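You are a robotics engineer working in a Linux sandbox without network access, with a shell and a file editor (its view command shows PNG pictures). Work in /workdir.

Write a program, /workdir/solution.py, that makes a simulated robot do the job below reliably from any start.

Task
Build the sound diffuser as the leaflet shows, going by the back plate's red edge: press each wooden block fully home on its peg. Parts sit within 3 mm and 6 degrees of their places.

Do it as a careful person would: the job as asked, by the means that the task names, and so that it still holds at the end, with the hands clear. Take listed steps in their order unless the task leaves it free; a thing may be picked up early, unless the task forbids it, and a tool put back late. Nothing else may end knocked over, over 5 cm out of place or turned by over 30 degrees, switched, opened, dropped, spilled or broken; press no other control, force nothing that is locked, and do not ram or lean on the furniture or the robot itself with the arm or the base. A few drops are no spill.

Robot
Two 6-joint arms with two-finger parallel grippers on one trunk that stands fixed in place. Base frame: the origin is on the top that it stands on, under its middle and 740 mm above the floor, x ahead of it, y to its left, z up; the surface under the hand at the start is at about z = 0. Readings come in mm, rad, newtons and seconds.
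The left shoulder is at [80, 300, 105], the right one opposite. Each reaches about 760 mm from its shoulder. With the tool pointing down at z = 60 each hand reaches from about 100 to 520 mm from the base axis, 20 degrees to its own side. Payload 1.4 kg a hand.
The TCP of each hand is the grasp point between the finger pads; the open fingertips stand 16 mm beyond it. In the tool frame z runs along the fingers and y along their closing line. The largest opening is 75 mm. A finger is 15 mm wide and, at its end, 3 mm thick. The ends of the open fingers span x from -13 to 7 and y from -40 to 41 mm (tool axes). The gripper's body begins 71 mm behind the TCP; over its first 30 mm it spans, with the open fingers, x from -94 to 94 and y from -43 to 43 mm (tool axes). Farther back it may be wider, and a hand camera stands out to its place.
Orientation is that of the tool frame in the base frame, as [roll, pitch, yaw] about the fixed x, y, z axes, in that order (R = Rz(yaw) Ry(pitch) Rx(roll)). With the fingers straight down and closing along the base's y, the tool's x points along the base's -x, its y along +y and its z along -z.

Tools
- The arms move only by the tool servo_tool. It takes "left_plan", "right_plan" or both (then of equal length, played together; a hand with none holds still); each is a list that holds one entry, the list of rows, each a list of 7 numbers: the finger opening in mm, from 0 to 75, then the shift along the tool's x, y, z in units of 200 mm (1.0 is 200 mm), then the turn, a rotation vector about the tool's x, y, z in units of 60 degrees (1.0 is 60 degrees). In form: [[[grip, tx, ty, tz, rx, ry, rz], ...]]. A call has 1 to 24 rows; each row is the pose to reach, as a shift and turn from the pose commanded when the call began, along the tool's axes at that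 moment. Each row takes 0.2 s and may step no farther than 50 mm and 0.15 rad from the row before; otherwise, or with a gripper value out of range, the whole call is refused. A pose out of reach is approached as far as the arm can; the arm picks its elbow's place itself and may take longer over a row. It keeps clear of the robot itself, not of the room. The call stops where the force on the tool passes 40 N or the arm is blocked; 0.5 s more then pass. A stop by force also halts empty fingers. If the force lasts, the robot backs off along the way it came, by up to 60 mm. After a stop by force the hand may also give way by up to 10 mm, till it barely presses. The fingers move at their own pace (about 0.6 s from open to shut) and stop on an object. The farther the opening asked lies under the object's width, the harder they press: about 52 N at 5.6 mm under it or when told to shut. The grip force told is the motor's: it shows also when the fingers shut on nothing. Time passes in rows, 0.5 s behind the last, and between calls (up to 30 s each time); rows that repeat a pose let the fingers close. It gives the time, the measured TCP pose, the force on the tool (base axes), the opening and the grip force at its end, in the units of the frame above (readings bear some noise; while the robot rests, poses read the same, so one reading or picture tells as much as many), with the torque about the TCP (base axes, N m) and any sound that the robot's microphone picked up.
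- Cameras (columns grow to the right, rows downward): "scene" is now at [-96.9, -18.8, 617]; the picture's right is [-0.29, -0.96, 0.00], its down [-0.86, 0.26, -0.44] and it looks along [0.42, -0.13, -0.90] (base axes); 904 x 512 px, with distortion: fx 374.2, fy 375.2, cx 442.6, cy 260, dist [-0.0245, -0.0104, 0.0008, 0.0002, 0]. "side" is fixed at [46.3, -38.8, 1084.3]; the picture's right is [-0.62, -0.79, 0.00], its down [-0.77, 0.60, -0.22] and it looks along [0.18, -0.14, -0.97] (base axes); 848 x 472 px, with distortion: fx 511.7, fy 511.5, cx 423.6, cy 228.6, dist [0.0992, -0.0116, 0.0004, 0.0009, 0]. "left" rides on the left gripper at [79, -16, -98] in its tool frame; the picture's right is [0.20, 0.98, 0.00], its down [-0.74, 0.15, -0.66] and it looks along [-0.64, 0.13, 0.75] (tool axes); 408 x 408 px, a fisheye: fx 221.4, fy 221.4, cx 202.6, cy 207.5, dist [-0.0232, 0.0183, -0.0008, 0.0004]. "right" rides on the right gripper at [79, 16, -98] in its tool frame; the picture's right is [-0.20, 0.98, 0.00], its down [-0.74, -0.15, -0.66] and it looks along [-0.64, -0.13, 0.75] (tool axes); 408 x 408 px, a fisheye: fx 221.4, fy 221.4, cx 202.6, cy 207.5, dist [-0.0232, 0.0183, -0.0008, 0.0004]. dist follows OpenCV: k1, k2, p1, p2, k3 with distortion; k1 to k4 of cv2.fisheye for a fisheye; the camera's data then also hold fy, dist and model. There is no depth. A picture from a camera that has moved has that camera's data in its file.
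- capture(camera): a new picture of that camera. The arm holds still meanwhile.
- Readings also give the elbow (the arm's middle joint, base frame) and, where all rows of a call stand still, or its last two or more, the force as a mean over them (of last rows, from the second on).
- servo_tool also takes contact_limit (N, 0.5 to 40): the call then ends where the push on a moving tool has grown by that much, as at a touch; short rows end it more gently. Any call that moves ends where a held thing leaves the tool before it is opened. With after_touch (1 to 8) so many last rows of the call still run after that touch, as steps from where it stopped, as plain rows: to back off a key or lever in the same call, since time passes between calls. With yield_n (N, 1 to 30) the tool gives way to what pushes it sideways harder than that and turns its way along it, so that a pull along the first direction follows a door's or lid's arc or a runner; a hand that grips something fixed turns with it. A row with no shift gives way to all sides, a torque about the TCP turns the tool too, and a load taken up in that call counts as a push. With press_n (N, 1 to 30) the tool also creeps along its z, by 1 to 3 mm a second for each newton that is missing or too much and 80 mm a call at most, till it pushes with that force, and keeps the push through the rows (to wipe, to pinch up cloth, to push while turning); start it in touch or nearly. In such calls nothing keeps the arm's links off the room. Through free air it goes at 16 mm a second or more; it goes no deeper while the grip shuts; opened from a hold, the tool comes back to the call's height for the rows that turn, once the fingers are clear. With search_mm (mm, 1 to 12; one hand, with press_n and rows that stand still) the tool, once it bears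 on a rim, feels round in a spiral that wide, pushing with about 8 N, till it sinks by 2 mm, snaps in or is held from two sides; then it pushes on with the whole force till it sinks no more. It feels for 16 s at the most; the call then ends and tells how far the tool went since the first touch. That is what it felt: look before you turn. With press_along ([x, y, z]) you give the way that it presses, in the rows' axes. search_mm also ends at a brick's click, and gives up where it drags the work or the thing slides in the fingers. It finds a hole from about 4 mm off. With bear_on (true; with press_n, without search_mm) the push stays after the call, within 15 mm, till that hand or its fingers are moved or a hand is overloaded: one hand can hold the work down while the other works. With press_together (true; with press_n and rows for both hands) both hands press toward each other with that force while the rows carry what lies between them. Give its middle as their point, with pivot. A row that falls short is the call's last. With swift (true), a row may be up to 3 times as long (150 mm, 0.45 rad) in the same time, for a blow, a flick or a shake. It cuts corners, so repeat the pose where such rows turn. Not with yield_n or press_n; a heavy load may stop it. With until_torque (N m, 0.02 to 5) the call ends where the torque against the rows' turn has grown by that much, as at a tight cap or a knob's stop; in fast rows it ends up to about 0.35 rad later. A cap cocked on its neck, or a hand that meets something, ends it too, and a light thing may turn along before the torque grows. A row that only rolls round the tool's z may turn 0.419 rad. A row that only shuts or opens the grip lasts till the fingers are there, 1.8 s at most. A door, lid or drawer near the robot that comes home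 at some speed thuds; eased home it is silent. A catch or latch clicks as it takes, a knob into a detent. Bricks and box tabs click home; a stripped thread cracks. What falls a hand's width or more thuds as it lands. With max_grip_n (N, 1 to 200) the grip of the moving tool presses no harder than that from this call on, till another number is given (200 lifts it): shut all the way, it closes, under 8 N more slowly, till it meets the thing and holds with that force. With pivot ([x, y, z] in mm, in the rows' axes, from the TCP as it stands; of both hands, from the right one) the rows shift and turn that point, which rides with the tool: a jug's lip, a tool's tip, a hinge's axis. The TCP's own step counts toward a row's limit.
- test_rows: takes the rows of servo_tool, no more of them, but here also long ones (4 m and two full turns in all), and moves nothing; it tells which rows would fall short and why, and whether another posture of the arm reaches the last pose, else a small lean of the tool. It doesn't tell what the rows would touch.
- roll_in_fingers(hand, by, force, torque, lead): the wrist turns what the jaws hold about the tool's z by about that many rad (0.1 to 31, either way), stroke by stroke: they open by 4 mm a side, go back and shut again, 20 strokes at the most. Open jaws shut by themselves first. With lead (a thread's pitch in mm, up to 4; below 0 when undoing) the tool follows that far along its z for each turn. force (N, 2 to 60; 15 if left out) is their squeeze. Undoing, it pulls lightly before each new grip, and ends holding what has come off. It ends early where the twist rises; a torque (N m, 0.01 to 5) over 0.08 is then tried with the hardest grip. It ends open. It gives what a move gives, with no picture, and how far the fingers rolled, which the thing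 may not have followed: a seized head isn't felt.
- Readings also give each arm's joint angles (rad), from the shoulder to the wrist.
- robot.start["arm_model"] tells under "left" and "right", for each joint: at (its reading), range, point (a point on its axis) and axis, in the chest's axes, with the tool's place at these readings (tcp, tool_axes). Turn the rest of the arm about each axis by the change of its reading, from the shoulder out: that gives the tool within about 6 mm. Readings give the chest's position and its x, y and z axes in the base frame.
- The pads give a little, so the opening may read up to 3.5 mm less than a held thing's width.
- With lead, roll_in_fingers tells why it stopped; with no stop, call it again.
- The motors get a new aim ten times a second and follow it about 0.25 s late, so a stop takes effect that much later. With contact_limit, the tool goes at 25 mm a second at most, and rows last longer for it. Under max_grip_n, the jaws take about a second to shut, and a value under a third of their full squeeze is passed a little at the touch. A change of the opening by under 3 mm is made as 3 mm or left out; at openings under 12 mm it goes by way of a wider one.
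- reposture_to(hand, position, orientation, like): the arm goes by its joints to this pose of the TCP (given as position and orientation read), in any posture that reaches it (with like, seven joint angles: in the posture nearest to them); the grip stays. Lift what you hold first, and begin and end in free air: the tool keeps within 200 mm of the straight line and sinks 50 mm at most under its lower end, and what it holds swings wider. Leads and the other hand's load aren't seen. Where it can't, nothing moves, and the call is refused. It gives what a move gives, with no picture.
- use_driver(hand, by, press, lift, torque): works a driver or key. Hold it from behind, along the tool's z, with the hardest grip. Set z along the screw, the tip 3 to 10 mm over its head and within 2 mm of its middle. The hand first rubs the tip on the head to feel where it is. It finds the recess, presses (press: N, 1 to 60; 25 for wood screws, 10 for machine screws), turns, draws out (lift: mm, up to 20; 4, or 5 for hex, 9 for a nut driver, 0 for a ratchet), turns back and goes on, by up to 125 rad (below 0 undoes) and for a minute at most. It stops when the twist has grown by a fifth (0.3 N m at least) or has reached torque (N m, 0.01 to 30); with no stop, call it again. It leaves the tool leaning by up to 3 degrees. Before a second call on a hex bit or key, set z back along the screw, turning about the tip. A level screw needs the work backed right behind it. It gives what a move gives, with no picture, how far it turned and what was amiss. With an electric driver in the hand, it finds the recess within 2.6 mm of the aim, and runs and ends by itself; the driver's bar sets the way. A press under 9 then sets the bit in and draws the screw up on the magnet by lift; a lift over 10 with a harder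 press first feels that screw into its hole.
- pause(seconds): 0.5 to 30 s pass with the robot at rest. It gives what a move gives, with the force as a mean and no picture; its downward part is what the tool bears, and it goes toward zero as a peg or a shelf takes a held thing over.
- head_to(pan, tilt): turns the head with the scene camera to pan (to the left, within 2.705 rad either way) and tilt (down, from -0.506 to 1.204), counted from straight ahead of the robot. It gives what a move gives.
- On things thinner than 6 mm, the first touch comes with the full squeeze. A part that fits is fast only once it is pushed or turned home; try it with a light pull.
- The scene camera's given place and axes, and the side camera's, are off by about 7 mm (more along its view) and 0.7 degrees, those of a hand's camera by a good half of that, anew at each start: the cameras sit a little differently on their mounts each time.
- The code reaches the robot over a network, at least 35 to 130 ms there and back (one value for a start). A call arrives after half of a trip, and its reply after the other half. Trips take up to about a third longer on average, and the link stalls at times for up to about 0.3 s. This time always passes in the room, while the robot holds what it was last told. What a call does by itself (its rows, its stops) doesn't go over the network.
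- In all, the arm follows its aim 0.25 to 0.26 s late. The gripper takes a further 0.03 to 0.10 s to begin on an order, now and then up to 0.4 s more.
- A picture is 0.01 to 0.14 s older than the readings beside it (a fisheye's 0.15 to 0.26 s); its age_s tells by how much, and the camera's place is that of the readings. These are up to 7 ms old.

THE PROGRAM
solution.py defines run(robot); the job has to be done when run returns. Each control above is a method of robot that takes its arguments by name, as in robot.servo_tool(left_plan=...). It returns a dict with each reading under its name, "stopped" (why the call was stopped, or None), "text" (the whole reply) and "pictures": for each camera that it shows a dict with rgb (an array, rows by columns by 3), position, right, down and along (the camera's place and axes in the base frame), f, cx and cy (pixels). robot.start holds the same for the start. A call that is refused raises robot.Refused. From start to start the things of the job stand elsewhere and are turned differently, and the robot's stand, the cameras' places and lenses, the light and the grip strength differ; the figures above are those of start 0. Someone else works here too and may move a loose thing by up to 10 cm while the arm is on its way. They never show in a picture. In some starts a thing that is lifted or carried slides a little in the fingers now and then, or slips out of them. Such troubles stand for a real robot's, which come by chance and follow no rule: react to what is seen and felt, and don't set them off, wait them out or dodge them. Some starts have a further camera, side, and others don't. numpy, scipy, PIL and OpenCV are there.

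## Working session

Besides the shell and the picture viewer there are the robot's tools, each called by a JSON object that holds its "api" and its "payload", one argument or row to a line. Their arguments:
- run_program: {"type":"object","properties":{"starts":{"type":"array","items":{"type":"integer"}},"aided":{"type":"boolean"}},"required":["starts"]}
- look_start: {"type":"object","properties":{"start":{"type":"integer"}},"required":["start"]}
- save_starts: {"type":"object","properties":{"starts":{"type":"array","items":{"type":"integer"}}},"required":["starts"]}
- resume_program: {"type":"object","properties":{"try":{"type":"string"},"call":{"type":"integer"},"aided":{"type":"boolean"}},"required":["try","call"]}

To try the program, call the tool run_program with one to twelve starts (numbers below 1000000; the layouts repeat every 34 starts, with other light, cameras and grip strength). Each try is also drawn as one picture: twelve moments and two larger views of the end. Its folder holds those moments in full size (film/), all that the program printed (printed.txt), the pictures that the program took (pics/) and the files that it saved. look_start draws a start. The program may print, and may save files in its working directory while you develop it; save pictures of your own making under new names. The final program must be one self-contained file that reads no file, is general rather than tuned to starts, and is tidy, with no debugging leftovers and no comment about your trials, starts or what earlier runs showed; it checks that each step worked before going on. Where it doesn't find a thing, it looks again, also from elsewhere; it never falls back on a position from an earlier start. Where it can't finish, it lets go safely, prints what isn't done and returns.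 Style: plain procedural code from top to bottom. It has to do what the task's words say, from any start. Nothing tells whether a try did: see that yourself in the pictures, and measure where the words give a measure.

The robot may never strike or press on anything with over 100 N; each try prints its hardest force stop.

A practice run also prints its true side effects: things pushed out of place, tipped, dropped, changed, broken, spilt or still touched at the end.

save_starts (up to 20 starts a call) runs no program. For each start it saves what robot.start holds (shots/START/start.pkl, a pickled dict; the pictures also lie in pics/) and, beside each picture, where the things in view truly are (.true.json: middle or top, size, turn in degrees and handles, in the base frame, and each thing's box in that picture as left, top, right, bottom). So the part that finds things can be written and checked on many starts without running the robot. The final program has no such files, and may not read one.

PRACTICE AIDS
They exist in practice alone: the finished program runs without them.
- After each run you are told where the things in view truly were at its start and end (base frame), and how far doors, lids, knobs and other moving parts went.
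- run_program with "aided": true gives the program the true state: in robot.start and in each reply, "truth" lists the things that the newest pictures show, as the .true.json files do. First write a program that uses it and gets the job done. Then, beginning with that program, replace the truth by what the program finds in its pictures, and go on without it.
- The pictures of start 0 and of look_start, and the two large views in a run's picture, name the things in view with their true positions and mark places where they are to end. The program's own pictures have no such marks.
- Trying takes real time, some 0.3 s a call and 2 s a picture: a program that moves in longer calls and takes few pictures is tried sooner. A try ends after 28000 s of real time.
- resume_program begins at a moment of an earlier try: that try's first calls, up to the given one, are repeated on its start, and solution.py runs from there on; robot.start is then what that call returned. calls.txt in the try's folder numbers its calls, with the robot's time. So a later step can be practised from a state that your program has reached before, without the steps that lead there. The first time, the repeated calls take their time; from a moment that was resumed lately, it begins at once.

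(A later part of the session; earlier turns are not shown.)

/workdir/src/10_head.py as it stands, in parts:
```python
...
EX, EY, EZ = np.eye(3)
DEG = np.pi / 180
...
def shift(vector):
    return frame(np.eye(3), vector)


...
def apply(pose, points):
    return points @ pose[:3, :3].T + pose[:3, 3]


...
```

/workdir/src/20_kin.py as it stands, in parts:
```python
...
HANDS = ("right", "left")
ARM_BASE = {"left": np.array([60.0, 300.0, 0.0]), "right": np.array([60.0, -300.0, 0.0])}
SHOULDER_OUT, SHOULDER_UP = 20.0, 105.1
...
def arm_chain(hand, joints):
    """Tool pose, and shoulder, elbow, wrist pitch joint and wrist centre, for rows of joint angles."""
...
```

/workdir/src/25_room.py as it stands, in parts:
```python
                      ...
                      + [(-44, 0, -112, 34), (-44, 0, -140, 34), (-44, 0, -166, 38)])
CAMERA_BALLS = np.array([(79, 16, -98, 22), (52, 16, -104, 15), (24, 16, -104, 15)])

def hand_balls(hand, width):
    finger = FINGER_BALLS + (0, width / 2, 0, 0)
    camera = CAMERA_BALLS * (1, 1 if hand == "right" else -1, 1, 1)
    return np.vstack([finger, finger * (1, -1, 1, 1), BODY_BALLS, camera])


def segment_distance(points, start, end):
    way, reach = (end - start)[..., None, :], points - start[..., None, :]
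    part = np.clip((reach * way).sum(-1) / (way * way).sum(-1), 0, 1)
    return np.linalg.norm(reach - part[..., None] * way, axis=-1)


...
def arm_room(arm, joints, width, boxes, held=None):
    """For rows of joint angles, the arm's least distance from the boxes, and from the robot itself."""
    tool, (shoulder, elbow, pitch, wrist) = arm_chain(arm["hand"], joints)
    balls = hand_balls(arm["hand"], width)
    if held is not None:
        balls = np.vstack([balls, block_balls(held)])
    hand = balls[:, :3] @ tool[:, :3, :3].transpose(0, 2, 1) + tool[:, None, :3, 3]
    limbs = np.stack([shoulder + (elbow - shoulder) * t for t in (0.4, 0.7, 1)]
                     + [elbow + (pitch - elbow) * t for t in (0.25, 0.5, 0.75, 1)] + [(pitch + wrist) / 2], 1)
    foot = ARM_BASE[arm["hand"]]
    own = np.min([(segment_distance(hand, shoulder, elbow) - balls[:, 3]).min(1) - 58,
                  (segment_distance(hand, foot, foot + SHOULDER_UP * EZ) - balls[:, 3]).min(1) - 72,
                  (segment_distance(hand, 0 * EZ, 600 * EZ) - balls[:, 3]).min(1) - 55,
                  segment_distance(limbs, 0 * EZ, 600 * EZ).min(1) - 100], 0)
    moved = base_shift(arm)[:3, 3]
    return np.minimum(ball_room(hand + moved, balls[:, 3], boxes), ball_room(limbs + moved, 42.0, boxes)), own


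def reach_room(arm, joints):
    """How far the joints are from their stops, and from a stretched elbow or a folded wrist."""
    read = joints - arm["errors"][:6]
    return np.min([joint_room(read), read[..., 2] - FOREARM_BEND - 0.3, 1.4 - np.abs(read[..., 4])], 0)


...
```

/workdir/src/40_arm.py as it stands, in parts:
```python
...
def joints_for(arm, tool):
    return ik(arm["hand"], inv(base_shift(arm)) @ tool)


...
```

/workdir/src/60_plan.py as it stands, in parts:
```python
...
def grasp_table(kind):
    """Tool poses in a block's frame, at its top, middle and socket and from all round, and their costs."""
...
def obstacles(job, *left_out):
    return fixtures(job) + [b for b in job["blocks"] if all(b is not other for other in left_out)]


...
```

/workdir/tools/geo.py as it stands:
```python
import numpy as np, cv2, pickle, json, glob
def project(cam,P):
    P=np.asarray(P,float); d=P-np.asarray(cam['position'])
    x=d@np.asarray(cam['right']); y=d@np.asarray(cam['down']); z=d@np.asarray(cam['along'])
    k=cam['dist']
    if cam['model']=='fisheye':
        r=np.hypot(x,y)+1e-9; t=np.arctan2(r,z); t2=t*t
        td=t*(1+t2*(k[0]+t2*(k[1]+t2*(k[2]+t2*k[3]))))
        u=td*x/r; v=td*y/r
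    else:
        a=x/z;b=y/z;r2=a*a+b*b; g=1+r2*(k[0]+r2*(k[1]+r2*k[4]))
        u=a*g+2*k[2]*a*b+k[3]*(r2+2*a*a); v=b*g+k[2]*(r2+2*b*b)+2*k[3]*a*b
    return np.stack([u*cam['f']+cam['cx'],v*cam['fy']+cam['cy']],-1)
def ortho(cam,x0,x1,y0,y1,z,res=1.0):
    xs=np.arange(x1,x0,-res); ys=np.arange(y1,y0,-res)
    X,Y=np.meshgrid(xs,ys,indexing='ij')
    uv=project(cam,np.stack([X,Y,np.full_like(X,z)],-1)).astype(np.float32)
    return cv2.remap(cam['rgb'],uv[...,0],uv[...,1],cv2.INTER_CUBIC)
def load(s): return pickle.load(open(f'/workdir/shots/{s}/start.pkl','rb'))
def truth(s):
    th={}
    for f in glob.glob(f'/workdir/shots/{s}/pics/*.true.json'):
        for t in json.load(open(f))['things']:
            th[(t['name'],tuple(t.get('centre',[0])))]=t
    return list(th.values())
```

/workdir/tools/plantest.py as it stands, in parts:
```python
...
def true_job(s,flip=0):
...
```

```bash
cd /workdir && cat > /tmp/p.py <<'E'
exec(open('/workdir/tools/plantest.py').read().split("if __name__")[0])
for s,xy in ((0,(171,-331)),(3,(150,-272)),(5,(167,-303)),(11,(150,-320))):
    job=true_job(s); b=min(job['blocks'],key=lambda b:np.linalg.norm(b['pose'][:2,3]-xy)); boxes=obstacles(job,b)
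    G,oc=grasp_table(b['kind']); print(s,b['kind'])
    for h in HANDS:
      arm=job['arms'][h]
      for k in range(4):
        for g in range(len(G)):
            T=b['pose']@QUARTERS[k]@G[g]
            if T[2,2]>-0.2 or abs(T[2,1])>0.5 or not np.isfinite(oc[g]): continue
            q=joints_for(arm,T)[None]
            if reach_room(arm,q)[0]<-0.05: continue
            r,o=arm_room(arm,q,60,boxes)
            tool,(sh,el,pi,wr)=arm_chain(h,q); B=hand_balls(h,60); P=apply(tool[0],B[:,:3])[None]
            up=(segment_distance(P,sh,el)-B[:,3])[0]; ba=(segment_distance(P,ARM_BASE[h],ARM_BASE[h]+105*EZ)-B[:,3])[0]
            if o[0]>-25 and r[0]>-3: print('  ',h,k,g//36,'lean %4.0f'%(LEANS[g%36]/DEG),(q[0]/DEG).round(),'slack %.2f lift %.2f room %.0f own %.0f'%(reach_room(arm,q)[0],reach_room(arm,joints_for(arm,shift(40*EZ)@T)),r[0],o[0]),'up %.0f #%d base %.0f #%d'%(up.min(),up.argmin(),ba.min(),ba.argmin()))
E
python3 /tmp/p.py
```

```text
0 beige
   right 1 0 lean  -30 [ 29.  -5. 143.  66. -19. -37.] slack 0.38 lift 0.19 room 8 own -2 up 56 #20 base 72 #17
   right 1 0 lean  -20 [ 24. -16. 145.  65. -14. -44.] slack 0.40 lift 0.21 room 9 own -9 up 49 #20 base 68 #17
   right 1 0 lean  -10 [ 16. -25. 146.  65.  -8. -54.] slack 0.41 lift 0.22 room 10 own -14 up 44 #20 base 63 #20
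   right 1 0 lean    0 [  5. -32. 147.  65.   0. -65.] slack 0.40 lift 0.23 room 11 own -18 up 40 #20 base 59 #20
   right 1 0 lean   10 [ -9. -36. 148.  67.  10. -79.] slack 0.37 lift 0.21 room 10 own -19 up 39 #20 base 58 #20
   right 1 0 lean   20 [-25. -35. 147.  70.  20. -95.] slack 0.32 lift 0.16 room 10 own -19 up 39 #19 base 58 #19
   right 1 0 lean   30 [ -39.  -30.  147.   74.   28. -112.] slack 0.11 lift 0.07 room 4 own -18 up 40 #19 base 59 #19
   right 1 1 lean  -30 [ 29.  -4. 143.  64. -19. -37.] slack 0.41 lift 0.22 room 1 own -1 up 57 #20 base 72 #17
   right 1 1 lean  -20 [ 24. -15. 146.  63. -14. -44.] slack 0.43 lift 0.24 room 2 own -8 up 50 #20 base 68 #17
   right 1 1 lean  -10 [ 16. -24. 147.  63.  -8. -54.] slack 0.44 lift 0.25 room 4 own -14 up 44 #20 base 63 #20
   right 1 1 lean    0 [  5. -32. 148.  63.   0. -65.] slack 0.43 lift 0.25 room 5 own -18 up 40 #20 base 59 #20
   right 1 1 lean   10 [ -9. -36. 149.  65.  10. -79.] slack 0.40 lift 0.23 room 4 own -20 up 38 #20 base 57 #20
   right 1 1 lean   20 [-25. -35. 149.  68.  20. -95.] slack 0.35 lift 0.18 room 4 own -20 up 38 #19 base 58 #19
   right 1 1 lean   30 [ -39.  -29.  148.   72.   28. -112.] slack 0.11 lift 0.10 room -0 own -19 up 39 #19 base 58 #19
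   right 1 2 lean  -10 [ 16. -24. 149.  61.  -8. -54.] slack 0.46 lift 0.28 room -3 own -14 up 44 #20 base 63 #20
   right 1 2 lean    0 [  5. -31. 150.  62.   0. -65.] slack 0.44 lift 0.28 room -1 own -18 up 40 #20 base 59 #20
   right 1 2 lean   10 [ -9. -35. 150.  63.  10. -79.] slack 0.43 lift 0.26 room -2 own -20 up 38 #20 base 57 #20
   right 1 2 lean   20 [-25. -35. 150.  66.  20. -95.] slack 0.38 lift 0.21 room -3 own -20 up 38 #19 base 57 #19
   right 3 0 lean   10 [-22. -36. 148.  68. -10.  88.] slack 0.35 lift 0.18 room 9 own -19 up 39 #40 base 58 #40
   right 3 0 lean   20 [ -7. -33. 147.  71. -19. 104.] slack 0.24 lift 0.12 room 10 own -18 up 40 #40 base 60 #36
   right 3 0 lean   30 [  7. -26. 145.  76. -27. 120.] slack -0.04 lift -0.04 room 10 own -16 up 42 #36 base 60 #36
   right 3 1 lean   10 [-22. -36. 149.  67. -10.  88.] slack 0.37 lift 0.21 room 4 own -20 up 38 #40 base 58 #40
   right 3 1 lean   20 [ -7. -33. 148.  70. -19. 104.] slack 0.24 lift 0.15 room 4 own -19 up 39 #40 base 59 #39
   right 3 1 lean   30 [  7. -26. 146.  74. -27. 120.] slack -0.04 lift -0.04 room 3 own -17 up 41 #39 base 60 #39
   right 3 2 lean   10 [-22. -35. 150.  65. -10.  88.] slack 0.40 lift 0.23 room -2 own -21 up 37 #40 base 57 #40
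   right 3 2 lean   20 [ -7. -32. 149.  68. -19. 104.] slack 0.24 lift 0.17 room -3 own -19 up 39 #40 base 58 #39
   right 3 2 lean   30 [  7. -25. 147.  72. -27. 120.] slack -0.04 lift -0.04 room -3 own -18 up 40 #39 base 59 #39
3 beige
   right 3 0 lean  -50 [ 16.   3. 135.  69.  -1.   8.] slack 0.33 lift 0.15 room 6 own -22 up 36 #57 base 70 #57
   right 3 1 lean  -50 [ 16.   4. 135.  68.  -1.   7.] slack 0.35 lift 0.17 room 0 own -21 up 37 #57 base 69 #57
5 beige
   right 0 0 lean  -30 [ 39.  -2. 140.  68. -16. -30.] slack 0.35 lift 0.16 room 8 own -3 up 55 #57 base 72 #5
   right 0 0 lean  -20 [ 34. -13. 143.  66. -12. -36.] slack 0.38 lift 0.19 room 9 own -6 up 52 #17 base 69 #14
   right 0 0 lean  -10 [ 27. -23. 145.  65.  -7. -44.] slack 0.40 lift 0.22 room 10 own -14 up 44 #20 base 63 #17
   right 0 0 lean    0 [ 18. -32. 147.  65.   0. -54.] slack 0.40 lift 0.23 room 11 own -22 up 36 #20 base 55 #20
   right 0 1 lean  -30 [ 39.  -1. 141.  66. -16. -30.] slack 0.39 lift 0.19 room 1 own -4 up 54 #57 base 72 #5
   right 0 1 lean  -20 [ 34. -12. 144.  64. -12. -36.] slack 0.41 lift 0.22 room 2 own -5 up 53 #20 base 69 #14
   right 0 1 lean  -10 [ 27. -23. 146.  63.  -7. -44.] slack 0.43 lift 0.24 room 4 own -15 up 43 #20 base 63 #17
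   right 0 1 lean    0 [ 18. -32. 148.  63.   0. -54.] slack 0.43 lift 0.25 room 5 own -23 up 35 #20 base 55 #20
   right 0 2 lean  -10 [ 27. -22. 148.  62.  -7. -44.] slack 0.46 lift 0.27 room -3 own -14 up 44 #20 base 63 #17
   right 0 2 lean    0 [ 18. -31. 150.  62.   0. -54.] slack 0.44 lift 0.28 room -1 own -23 up 35 #20 base 55 #20
   right 3 0 lean  -30 [-10.   8. 130.  72.   4.   7.] slack 0.28 lift 0.11 room 2 own -8 up 50 #57 base 92 #57
   right 3 0 lean  -20 [-10.  -2. 134.  68.   3.   8.] slack 0.35 lift 0.17 room 2 own -16 up 42 #57 base 73 #57
   right 3 0 lean  -10 [ -8. -14. 139.  64.   2.  10.] slack 0.41 lift 0.23 room 2 own -25 up 33 #57 base 55 #57
   right 3 1 lean  -30 [-10.   9. 130.  70.   4.   7.] slack 0.31 lift 0.14 room 1 own -8 up 50 #57 base 89 #57
   right 3 1 lean  -20 [-10.  -2. 135.  66.   3.   8.] slack 0.38 lift 0.20 room 1 own -17 up 41 #57 base 70 #57
   left 2 0 lean   40 [-76.  61.  39.  45. -20.  26.] slack 0.14 lift -9.54 room 9 own 33 up 259 #56 base 472 #57
   left 2 1 lean   40 [-76.  60.  41.  44. -20.  26.] slack 0.17 lift -0.16 room 3 own 33 up 261 #56 base 472 #57
11 teal
```

```bash
cd /workdir && cat > /tmp/p.py <<'E'
exec(open('/workdir/tools/dev.py').read())
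import re
D=[d for d in pickle.load(open('runs/008_start0/probe.pkl','rb')) if 'at its end' not in d[2]]
bad=np.array(['body' in d[2] for d in D]); Q=np.array([d[1] for d in D])
T,(sh,el,pi,wr)=arm_chain('right',Q); B=hand_balls('right',60)
P=np.einsum('nij,kj->nki',T[:,:3,:3],B[:,:3])+T[:,None,:3,3]; R=B[:,3]
up=(segment_distance(P,sh,el)-R); ba=(segment_distance(P,ARM_BASE['right'],ARM_BASE['right']+105*EZ)-R); po=segment_distance(P,0*EZ,600*EZ)-R
groups={'f%d'%z:np.nonzero((B[:42,2]==z))[0] for z in (14,5,-6,-20,-37,-56,-74)}
groups.update(body=np.arange(42,54),motor=np.arange(54,57),cam=[57],rod=[58,59])
for g,i in groups.items():
    print(g,'up',np.sort(up[~bad][:,i].min(1))[:6].round(),'base',np.sort(ba[~bad][:,i].min(1))[:6].round(),'pole',np.sort(po[~bad][:,i].min(1))[:6].round())
ex=np.zeros(len(D),bool)
for M in (up,ba,po):
    for g,i in groups.items(): ex|=M[:,i].min(1)<M[~bad][:,i].min()
print('unexplained',(bad&~ex).sum(),'of',bad.sum())
for i in np.nonzero(bad&~ex)[0]: print(D[i][0][:3,3].round(),(Q[i]/DEG).round(),'up %.0f#%d ba %.0f#%d pole %.0f#%d'%(up[i].min(),up[i].argmin(),ba[i].min(),ba[i].argmin(),po[i].min(),po[i].argmin()),re.search('short by [^;]*',D[i][2])[0])
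E
python3 /tmp/p.py; python3 - <<'E'
import cv2,glob
im=cv2.imread('/workdir/shots/11/pics/000_scene.png'); a=cv2.resize(im[40:200,220:360],None,fx=5,fy=5,interpolation=cv2.INTER_CUBIC)
im=cv2.imread('/workdir/shots/1/pics/000_scene.png'); b=cv2.resize(im[0:160,330:470],None,fx=5,fy=5,interpolation=cv2.INTER_CUBIC)
import numpy as np
cv2.imwrite('/workdir/v/a.png',np.clip((np.hstack([a,b])/255.)**0.55*255,0,255).astype('uint8'))
E
```

```text
f14 up [63. 65. 65. 66. 67. 67.] base [69. 69. 70. 71. 71. 72.] pole [18. 22. 35. 40. 43. 49.]
f5 up [60. 60. 60. 60. 61. 61.] base [67. 69. 70. 71. 71. 72.] pole [13. 23. 33. 37. 42. 46.]
f-6 up [53. 55. 56. 57. 57. 59.] base [66. 67. 69. 69. 72. 72.] pole [ 9. 21. 31. 35. 41. 44.]
f-20 up [47. 50. 51. 53. 54. 55.] base [59. 66. 66. 68. 72. 72.] pole [ 2. 20. 27. 30. 39. 39.]
f-37 up [45. 49. 50. 50. 53. 54.] base [55. 65. 68. 68. 69. 70.] pole [-2. 18. 22. 24. 33. 35.]
f-56 up [47. 48. 49. 50. 53. 53.] base [56. 63. 67. 67. 69. 69.] pole [-9. 17. 18. 18. 24. 27.]
f-74 up [46. 48. 49. 51. 53. 54.] base [61. 63. 64. 67. 69. 73.] pole [-9. 15. 16. 19. 19. 21.]
body up [52. 54. 56. 58. 59. 62.] base [62. 64. 74. 76. 77. 78.] pole [-17.  -0.  10.  11.  17.  19.]
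motor up [53. 75. 77. 77. 81. 84.] base [ 71.  94.  94.  97. 100. 101.] pole [-2.  4. 12. 18. 18. 19.]
cam up [31. 35. 37. 38. 38. 39.] base [53. 54. 55. 56. 57. 57.] pole [ 0.  2.  6.  7. 17. 18.]
rod up [51. 56. 57. 57. 61. 62.] base [70. 71. 72. 75. 76. 81.] pole [-2.  8. 25. 28. 28. 29.]
unexplained 55 of 217
[ 183. -136.   81.] [ 57. -44. 148.  38.  -7.   9.] up 50#57 ba 68#57 pole 169#19 short by 25.0 mm and 0.087 rad
[135. -72. 124.] [ 93.  -2. 112.  84. -45. 109.] up 163#41 ba 191#38 pole 15#57 short by 4.0 mm and 0.017 rad
[ 109. -392.   70.] [-62.   5. 126.  80.  -0.  -0.] up 40#57 ba 95#2 pole 366#57 short by 15.0 mm and 0.087 rad
[ 262. -339.   53.] [ -9. -49. 157.  28.  -3.   3.] up 52#57 ba 63#57 pole 306#57 short by 57.0 mm and 0.227 rad
[  93. -182.   75.] [109.   4. 130.  79. -18. -26.] up 63#57 ba 86#5 pole 60#56 short by 27.0 mm and 0.279 rad
[ 196. -224.   29.] [ 79. -28. 158.  54. -29. -81.] up 56#18 ba 65#18 pole 165#56 short by 29.0 mm and 0.401 rad
[ 125. -422.   69.] [-95. -38. 145.  70.  41. -86.] up 50#20 ba 67#20 pole 367#57 short by 145.0 mm and 0.314 rad
[ 46. -46.  31.] [ 63.  13. 128.  52.  34.  67.] up 173#41 ba 192#41 pole 30#57 short by 21.0 mm and 0.07 rad
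[  79. -149.   93.] [103.  -4. 122.  78. -11. -32.] up 86#57 ba 120#5 pole 45#56 short by 11.0 mm and 0.105 rad
[  45. -151.   33.] [ 88. -26. 145.  61.  -8.  90.] up 71#40 ba 91#40 pole 101#20 short by 67.0 mm and 0.105 rad
[  98. -171.   69.] [117.  -2. 136.  74. -24. -38.] up 70#17 ba 89#17 pole 90#42 short by 13.0 mm and 0.157 rad
[ 40. -96.  91.] [102. -12. 122.  67.   4. -57.] up 140#57 ba 160#17 pole 29#42 short by 10.0 mm and 0.087 rad
[ 90. -63.  84.] [ 93.  -7. 121.  67.   1. -91.] up 163#15 ba 183#15 pole 23#42 short by 4.0 mm and 0.035 rad
[ 56. -46. 100.] [  92.   -3.  112.   74.   12. -103.] up 176#18 ba 202#15 pole 8#39 short by 20.0 mm and 0.192 rad
[  59. -149.   66.] [ 54. -28. 144.  67.  17.  79.] up 61#39 ba 80#39 pole 95#57 short by 22.0 mm and 0.087 rad
[ 21. -66.  56.] [ 92.  -7. 127.  62.  -4. 104.] up 152#39 ba 172#39 pole 24#20 short by 19.0 mm and 0.035 rad
[ 73. -79. 123.] [125.  -4. 127.  73. -40. -66.] up 134#18 ba 155#18 pole 40#41 short by 77.0 mm and 0.908 rad
[ 57.  29. 153.] [102. -20. 127.  25. -30.  25.] up 196#57 ba 215#57 pole -7#19 short by 9.0 mm and 0.017 rad
[  82. -144.   27.] [ 33. -10. 151.  54.  31.  62.] up 73#40 ba 85#40 pole 127#57 short by 23.0 mm and 0.105 rad
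[  52. -143.   27.] [113. -37. 154.  49. -32.  63.] up 69#41 ba 86#41 pole 102#44 short by 26.0 mm and 0.052 rad
[ 112. -119.  125.] [112.   6. 120.  87. -33. -41.] up 115#17 ba 148#13 pole 43#42 short by 40.0 mm and 0.489 rad
[  95. -148.   44.] [102.  17. 122.  75. -17. -23.] up 80#57 ba 121#2 pole 7#56 short by 26.0 mm and 0.209 rad
[ 165. -358.   91.] [-30. -35. 136.  69.  -1.   7.] up 31#57 ba 56#57 pole 282#57 short by 5.0 mm and 0.017 rad
[94. 36. 38.] [ 79.  19. 101.  58.  -3.  66.] up 240#56 ba 283#41 pole 13#57 short by 35.0 mm and 0.035 rad
[ 59. -15.  74.] [ 90.   5. 110.  71. -13. 115.] up 195#42 ba 226#36 pole 14#59 short by 74.0 mm and 0.175 rad
[ 48. -98.  44.] [ 87.  22. 108.  76.   5.  10.] up 109#57 ba 171#57 pole 15#18 short by 18.0 mm and 0.07 rad
[  66. -112.   27.] [125. -26. 156.  46. -26. -98.] up 79#44 ba 92#44 pole 89#38 short by 122.0 mm and 1.169 rad
[  64. -183.   47.] [103. -26. 142.  64.  -1. -40.] up 56#57 ba 69#57 pole 96#42 short by 58.0 mm and 0.471 rad
[ 107. -145.   34.] [ 88. -49. 157.  42. -23.  35.] up 62#57 ba 69#57 pole 126#18 short by 97.0 mm and 0.209 rad
[ 67. -72.  71.] [113.   7. 118.  69. -22. -54.] up 157#20 ba 181#17 pole 3#39 short by 60.0 mm and 0.541 rad
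[ 124. -114.  113.] [ 49. -49. 145.  45.  34. -35.] up 45#57 ba 65#57 pole 134#0 short by 42.0 mm and 0.279 rad
[ 220. -426.   34.] [-27. -64. 171.  19. -17.  12.] up 57#56 ba 68#57 pole 332#57 short by 131.0 mm and 0.663 rad
[  59. -187.   56.] [115.  17. 126.  80. -13. -13.] up 47#57 ba 81#2 pole 53#56 short by 55.0 mm and 0.471 rad
[ 99. -75.  30.] [ 59. -30. 157.  20.  39. -44.] up 111#57 ba 110#57 pole 95#0 short by 121.0 mm and 0.733 rad
[ 155. -475.   61.] [-105.  -11.  145.   55.   38.   74.] up 98#39 ba 116#39 pole 421#39 short by 139.0 mm and 1.292 rad
[ 26. -66.  51.] [126.   6. 126.  60. -26. -64.] up 158#20 ba 180#20 pole 21#38 short by 116.0 mm and 1.047 rad
[ 76. -96.  66.] [ 89.  24. 101.  84.  -3.  -5.] up 92#57 ba 180#57 pole 21#44 short by 21.0 mm and 0.122 rad
[ 113. -402.   55.] [-76.  -2. 131.  73.   6.  14.] up 60#57 ba 92#23 pole 367#57 short by 38.0 mm and 0.279 rad
[ 176. -124.  120.] [ 54. -49. 144.  40.   5.  -5.] up 48#57 ba 67#57 pole 162#15 short by 15.0 mm and 0.07 rad
[ 208. -237.   37.] [ 82. -15. 158.  53. -40. -66.] up 65#18 ba 67#18 pole 152#56 short by 21.0 mm and 0.314 rad
[ 58.  10. 158.] [83. 11. 85. 84. -1. 70.] up 206#41 ba 277#35 pole -1#58 short by 14.0 mm and 0.017 rad
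[ 52. -70.  48.] [106.   8. 118.  64.  -9. -45.] up 145#57 ba 179#57 pole -7#45 short by 39.0 mm and 0.279 rad
[  97. -157.   34.] [ 98. -13. 140.  60.  -8. -50.] up 82#20 ba 102#20 pole 73#42 short by 18.0 mm and 0.175 rad
[109.  31.  68.] [ 95.  19.  99.  72. -42. 104.] up 226#56 ba 278#41 pole 10#56 short by 87.0 mm and 0.157 rad
[112. -76.  42.] [114.  -1. 142.  47. -39. -77.] up 134#18 ba 148#18 pole 45#39 short by 71.0 mm and 0.82 rad
[  93. -215.   65.] [ 80.  14. 127.  82.  -5.  -5.] up 32#57 ba 72#2 pole 85#56 short by 26.0 mm and 0.175 rad
[97. -7. 35.] [ 89.  -7. 135.  25. -19.  32.] up 175#57 ba 192#57 pole 28#20 short by 6.0 mm and 0.017 rad
[ 111. -421.   70.] [-41. -26. 138.  80. -33. 113.] up 58#38 ba 77#38 pole 371#41 short by 12.0 mm and 0.122 rad
[ 125. -191.   61.] [111.   2. 140.  73. -28. -34.] up 60#17 ba 77#17 pole 88#56 short by 20.0 mm and 0.244 rad
[  66. -130.   56.] [ 81.  22. 110.  82.   5.   8.] up 89#57 ba 150#23 pole 51#18 short by 4.0 mm and 0.017 rad
[ 140. -461.  114.] [-80. -45. 139.  55.  27. -37.] up 45#57 ba 61#57 pole 357#57 short by 91.0 mm and 0.314 rad
[111. -64. 111.] [114.  -9. 133.  61. -41. -82.] up 140#18 ba 159#18 pole 38#39 short by 61.0 mm and 0.768 rad
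[ 111. -416.   89.] [-101.  -38.  140.   79.   40.  -92.] up 53#17 ba 67#17 pole 358#57 short by 124.0 mm and 0.262 rad
[ 78. -15.  51.] [ 92.   5. 116.  59.   5. -91.] up 203#18 ba 227#18 pole -10#42 short by 20.0 mm and 0.175 rad
[ 232. -362.   46.] [-25. -33. 146.  44.  12. -27.] up 40#57 ba 59#57 pole 353#57 short by 51.0 mm and 0.07 rad
```

View /workdir/v/a.png

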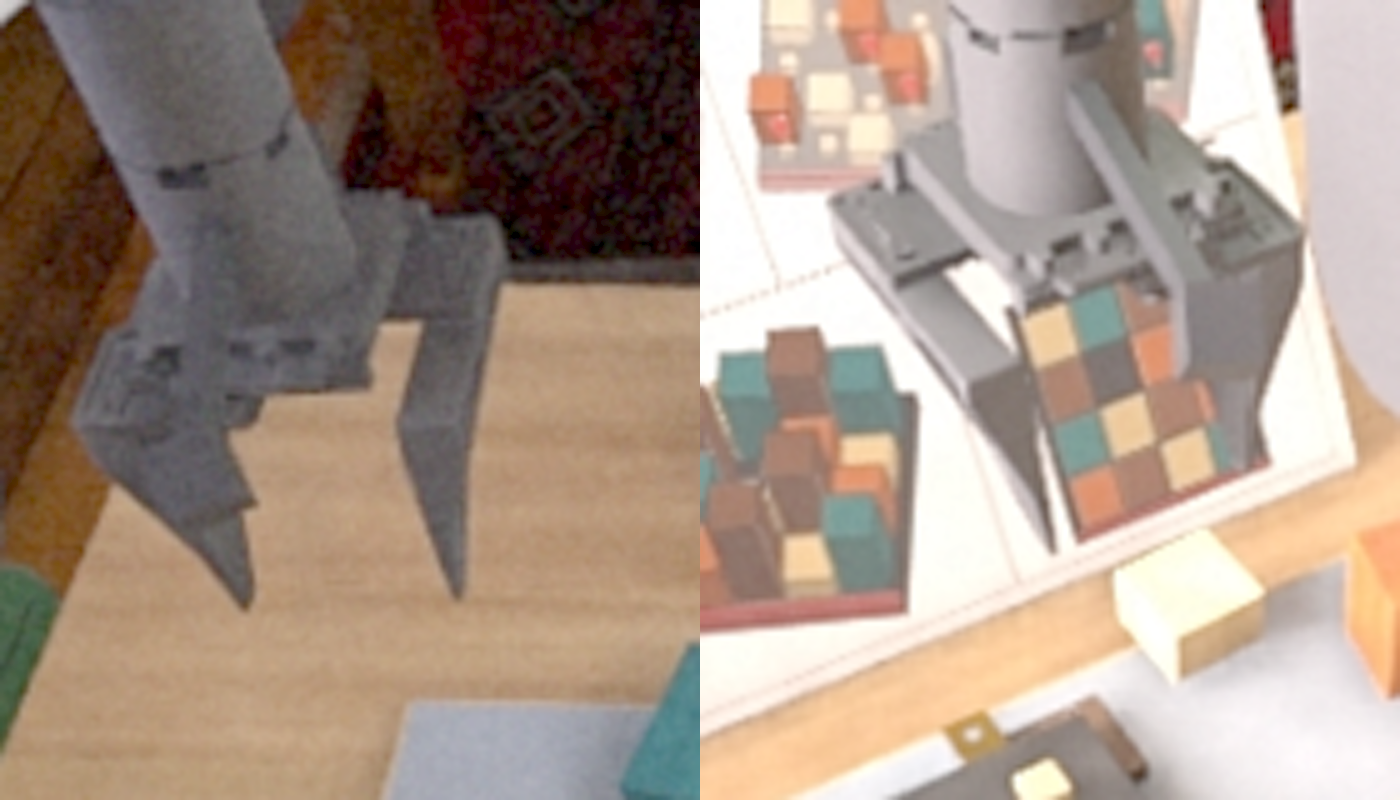

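```bash
cd /workdir && python3 - <<'E'
p='/workdir/src/25_room.py'; s=open(p).read()
a=s.index("    own = np.min("); b=s.index("    moved = base_shift")
s=s[:a]+'''    girth = np.minimum(balls[:, 3], 10) + np.maximum(balls[:, 3] - 22, 0)
    own = np.min([(segment_distance(hand, start, end) - girth).min(1) - gap for start, end, gap in (
        (shoulder, elbow, 52), (foot, foot + SHOULDER_UP * EZ, 67), (0 * EZ, 100 * EZ, 55), (100 * EZ, POLE_TOP, 45))]
        + [segment_distance(limbs, 100 * EZ, POLE_TOP).min(1) - 85], 0)
'''+s[b:]
s=s.replace("CAMERA_BALLS = np.array(","POLE_TOP = np.array([-70.0, 0.0, 620.0])\nCAMERA_BALLS = np.array(")
open(p,'w').write(s)
E
export OMP_NUM_THREADS=1; (timeout 570 python3 tools/plantest.py 0  > /tmp/a.txt &  timeout 570 python3 tools/plantest.py 1 > /tmp/b.txt; wait); for f in /tmp/a.txt /tmp/b.txt; do awk '{printf "%s:%s ",$1,$3}' $f; echo; grep -E 'FAIL|\*|[4-9]\.[0-9]' $f; done
```

```text
0:21 1:23 2:20 3:21 5:20 6:22 7:23 8:21 9:19 10:19 11:25 12:20 13:22 14:22 15:23 16:20 17:22 18:18 19:22 20:20 21:22 22:20 23:19 24:21 25:21 26:19 27:22 28:21 30:23 31:20 32:21 33:23 34:21 
11 15 25 6s L1.0 R0.4 R0.5 L1.1 R0.3 R0.4 L0.6 ls2.0 R0.8 rs1.8 R0.4 ll2.1 L0.9 *rl7.6 *rl5.8 rl5.2 rs2.2 R0.2 R0.8 rs2.1 R0.9 ll2.2 R0.9 rl2.1 L1.0
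15 15 23 3s R0.6 R0.4 R0.4 R0.6 R0.3 R0.4 rl4.0 rs1.3 R0.2 R0.4 rs1.5 R0.3 rs1.9 R0.3 rl2.5 ls1.3 R0.2 R0.7 R0.5 rs1.5 R0.3 rl3.5 R0.9
0:21 1:23 2:21 3:20 5:20 6:20 7:25 8:20 9:19 10:20 11:24 12:20 13:21 14:23 15:22 16:20 17:23 18:21 19:22 20:20 21:21 22:20 23:20 24:24 25:20 26:21 27:22 28:21 30:21 31:20 32:21 33:23 34:21 
8 15 20 2s R0.6 R0.4 R0.4 ls1.9 R0.4 R0.2 R0.2 R0.3 R0.4 R0.4 rs1.6 R0.3 ls1.7 R0.3 R0.7 R0.5 rs4.0 R0.3 rl2.6 L1.5
11 15 24 4s L1.0 R0.4 R0.5 L1.1 R0.3 R0.4 L0.6 ls2.3 L1.0 ll2.6 ls1.6 R0.4 ll2.1 L0.9 *rl6.0 rs4.2 R0.2 R0.8 rs2.1 R0.9 rs1.7 R0.5 rs3.1 R0.5
15 15 22 3s R0.6 R0.4 R0.4 R0.6 R0.3 R0.4 rl4.2 rs1.4 R0.2 R0.4 ls1.4 R0.3 rs1.6 R0.3 rs2.4 R0.2 R0.7 R0.5 rs1.7 R0.3 rl3.5 R0.9
```

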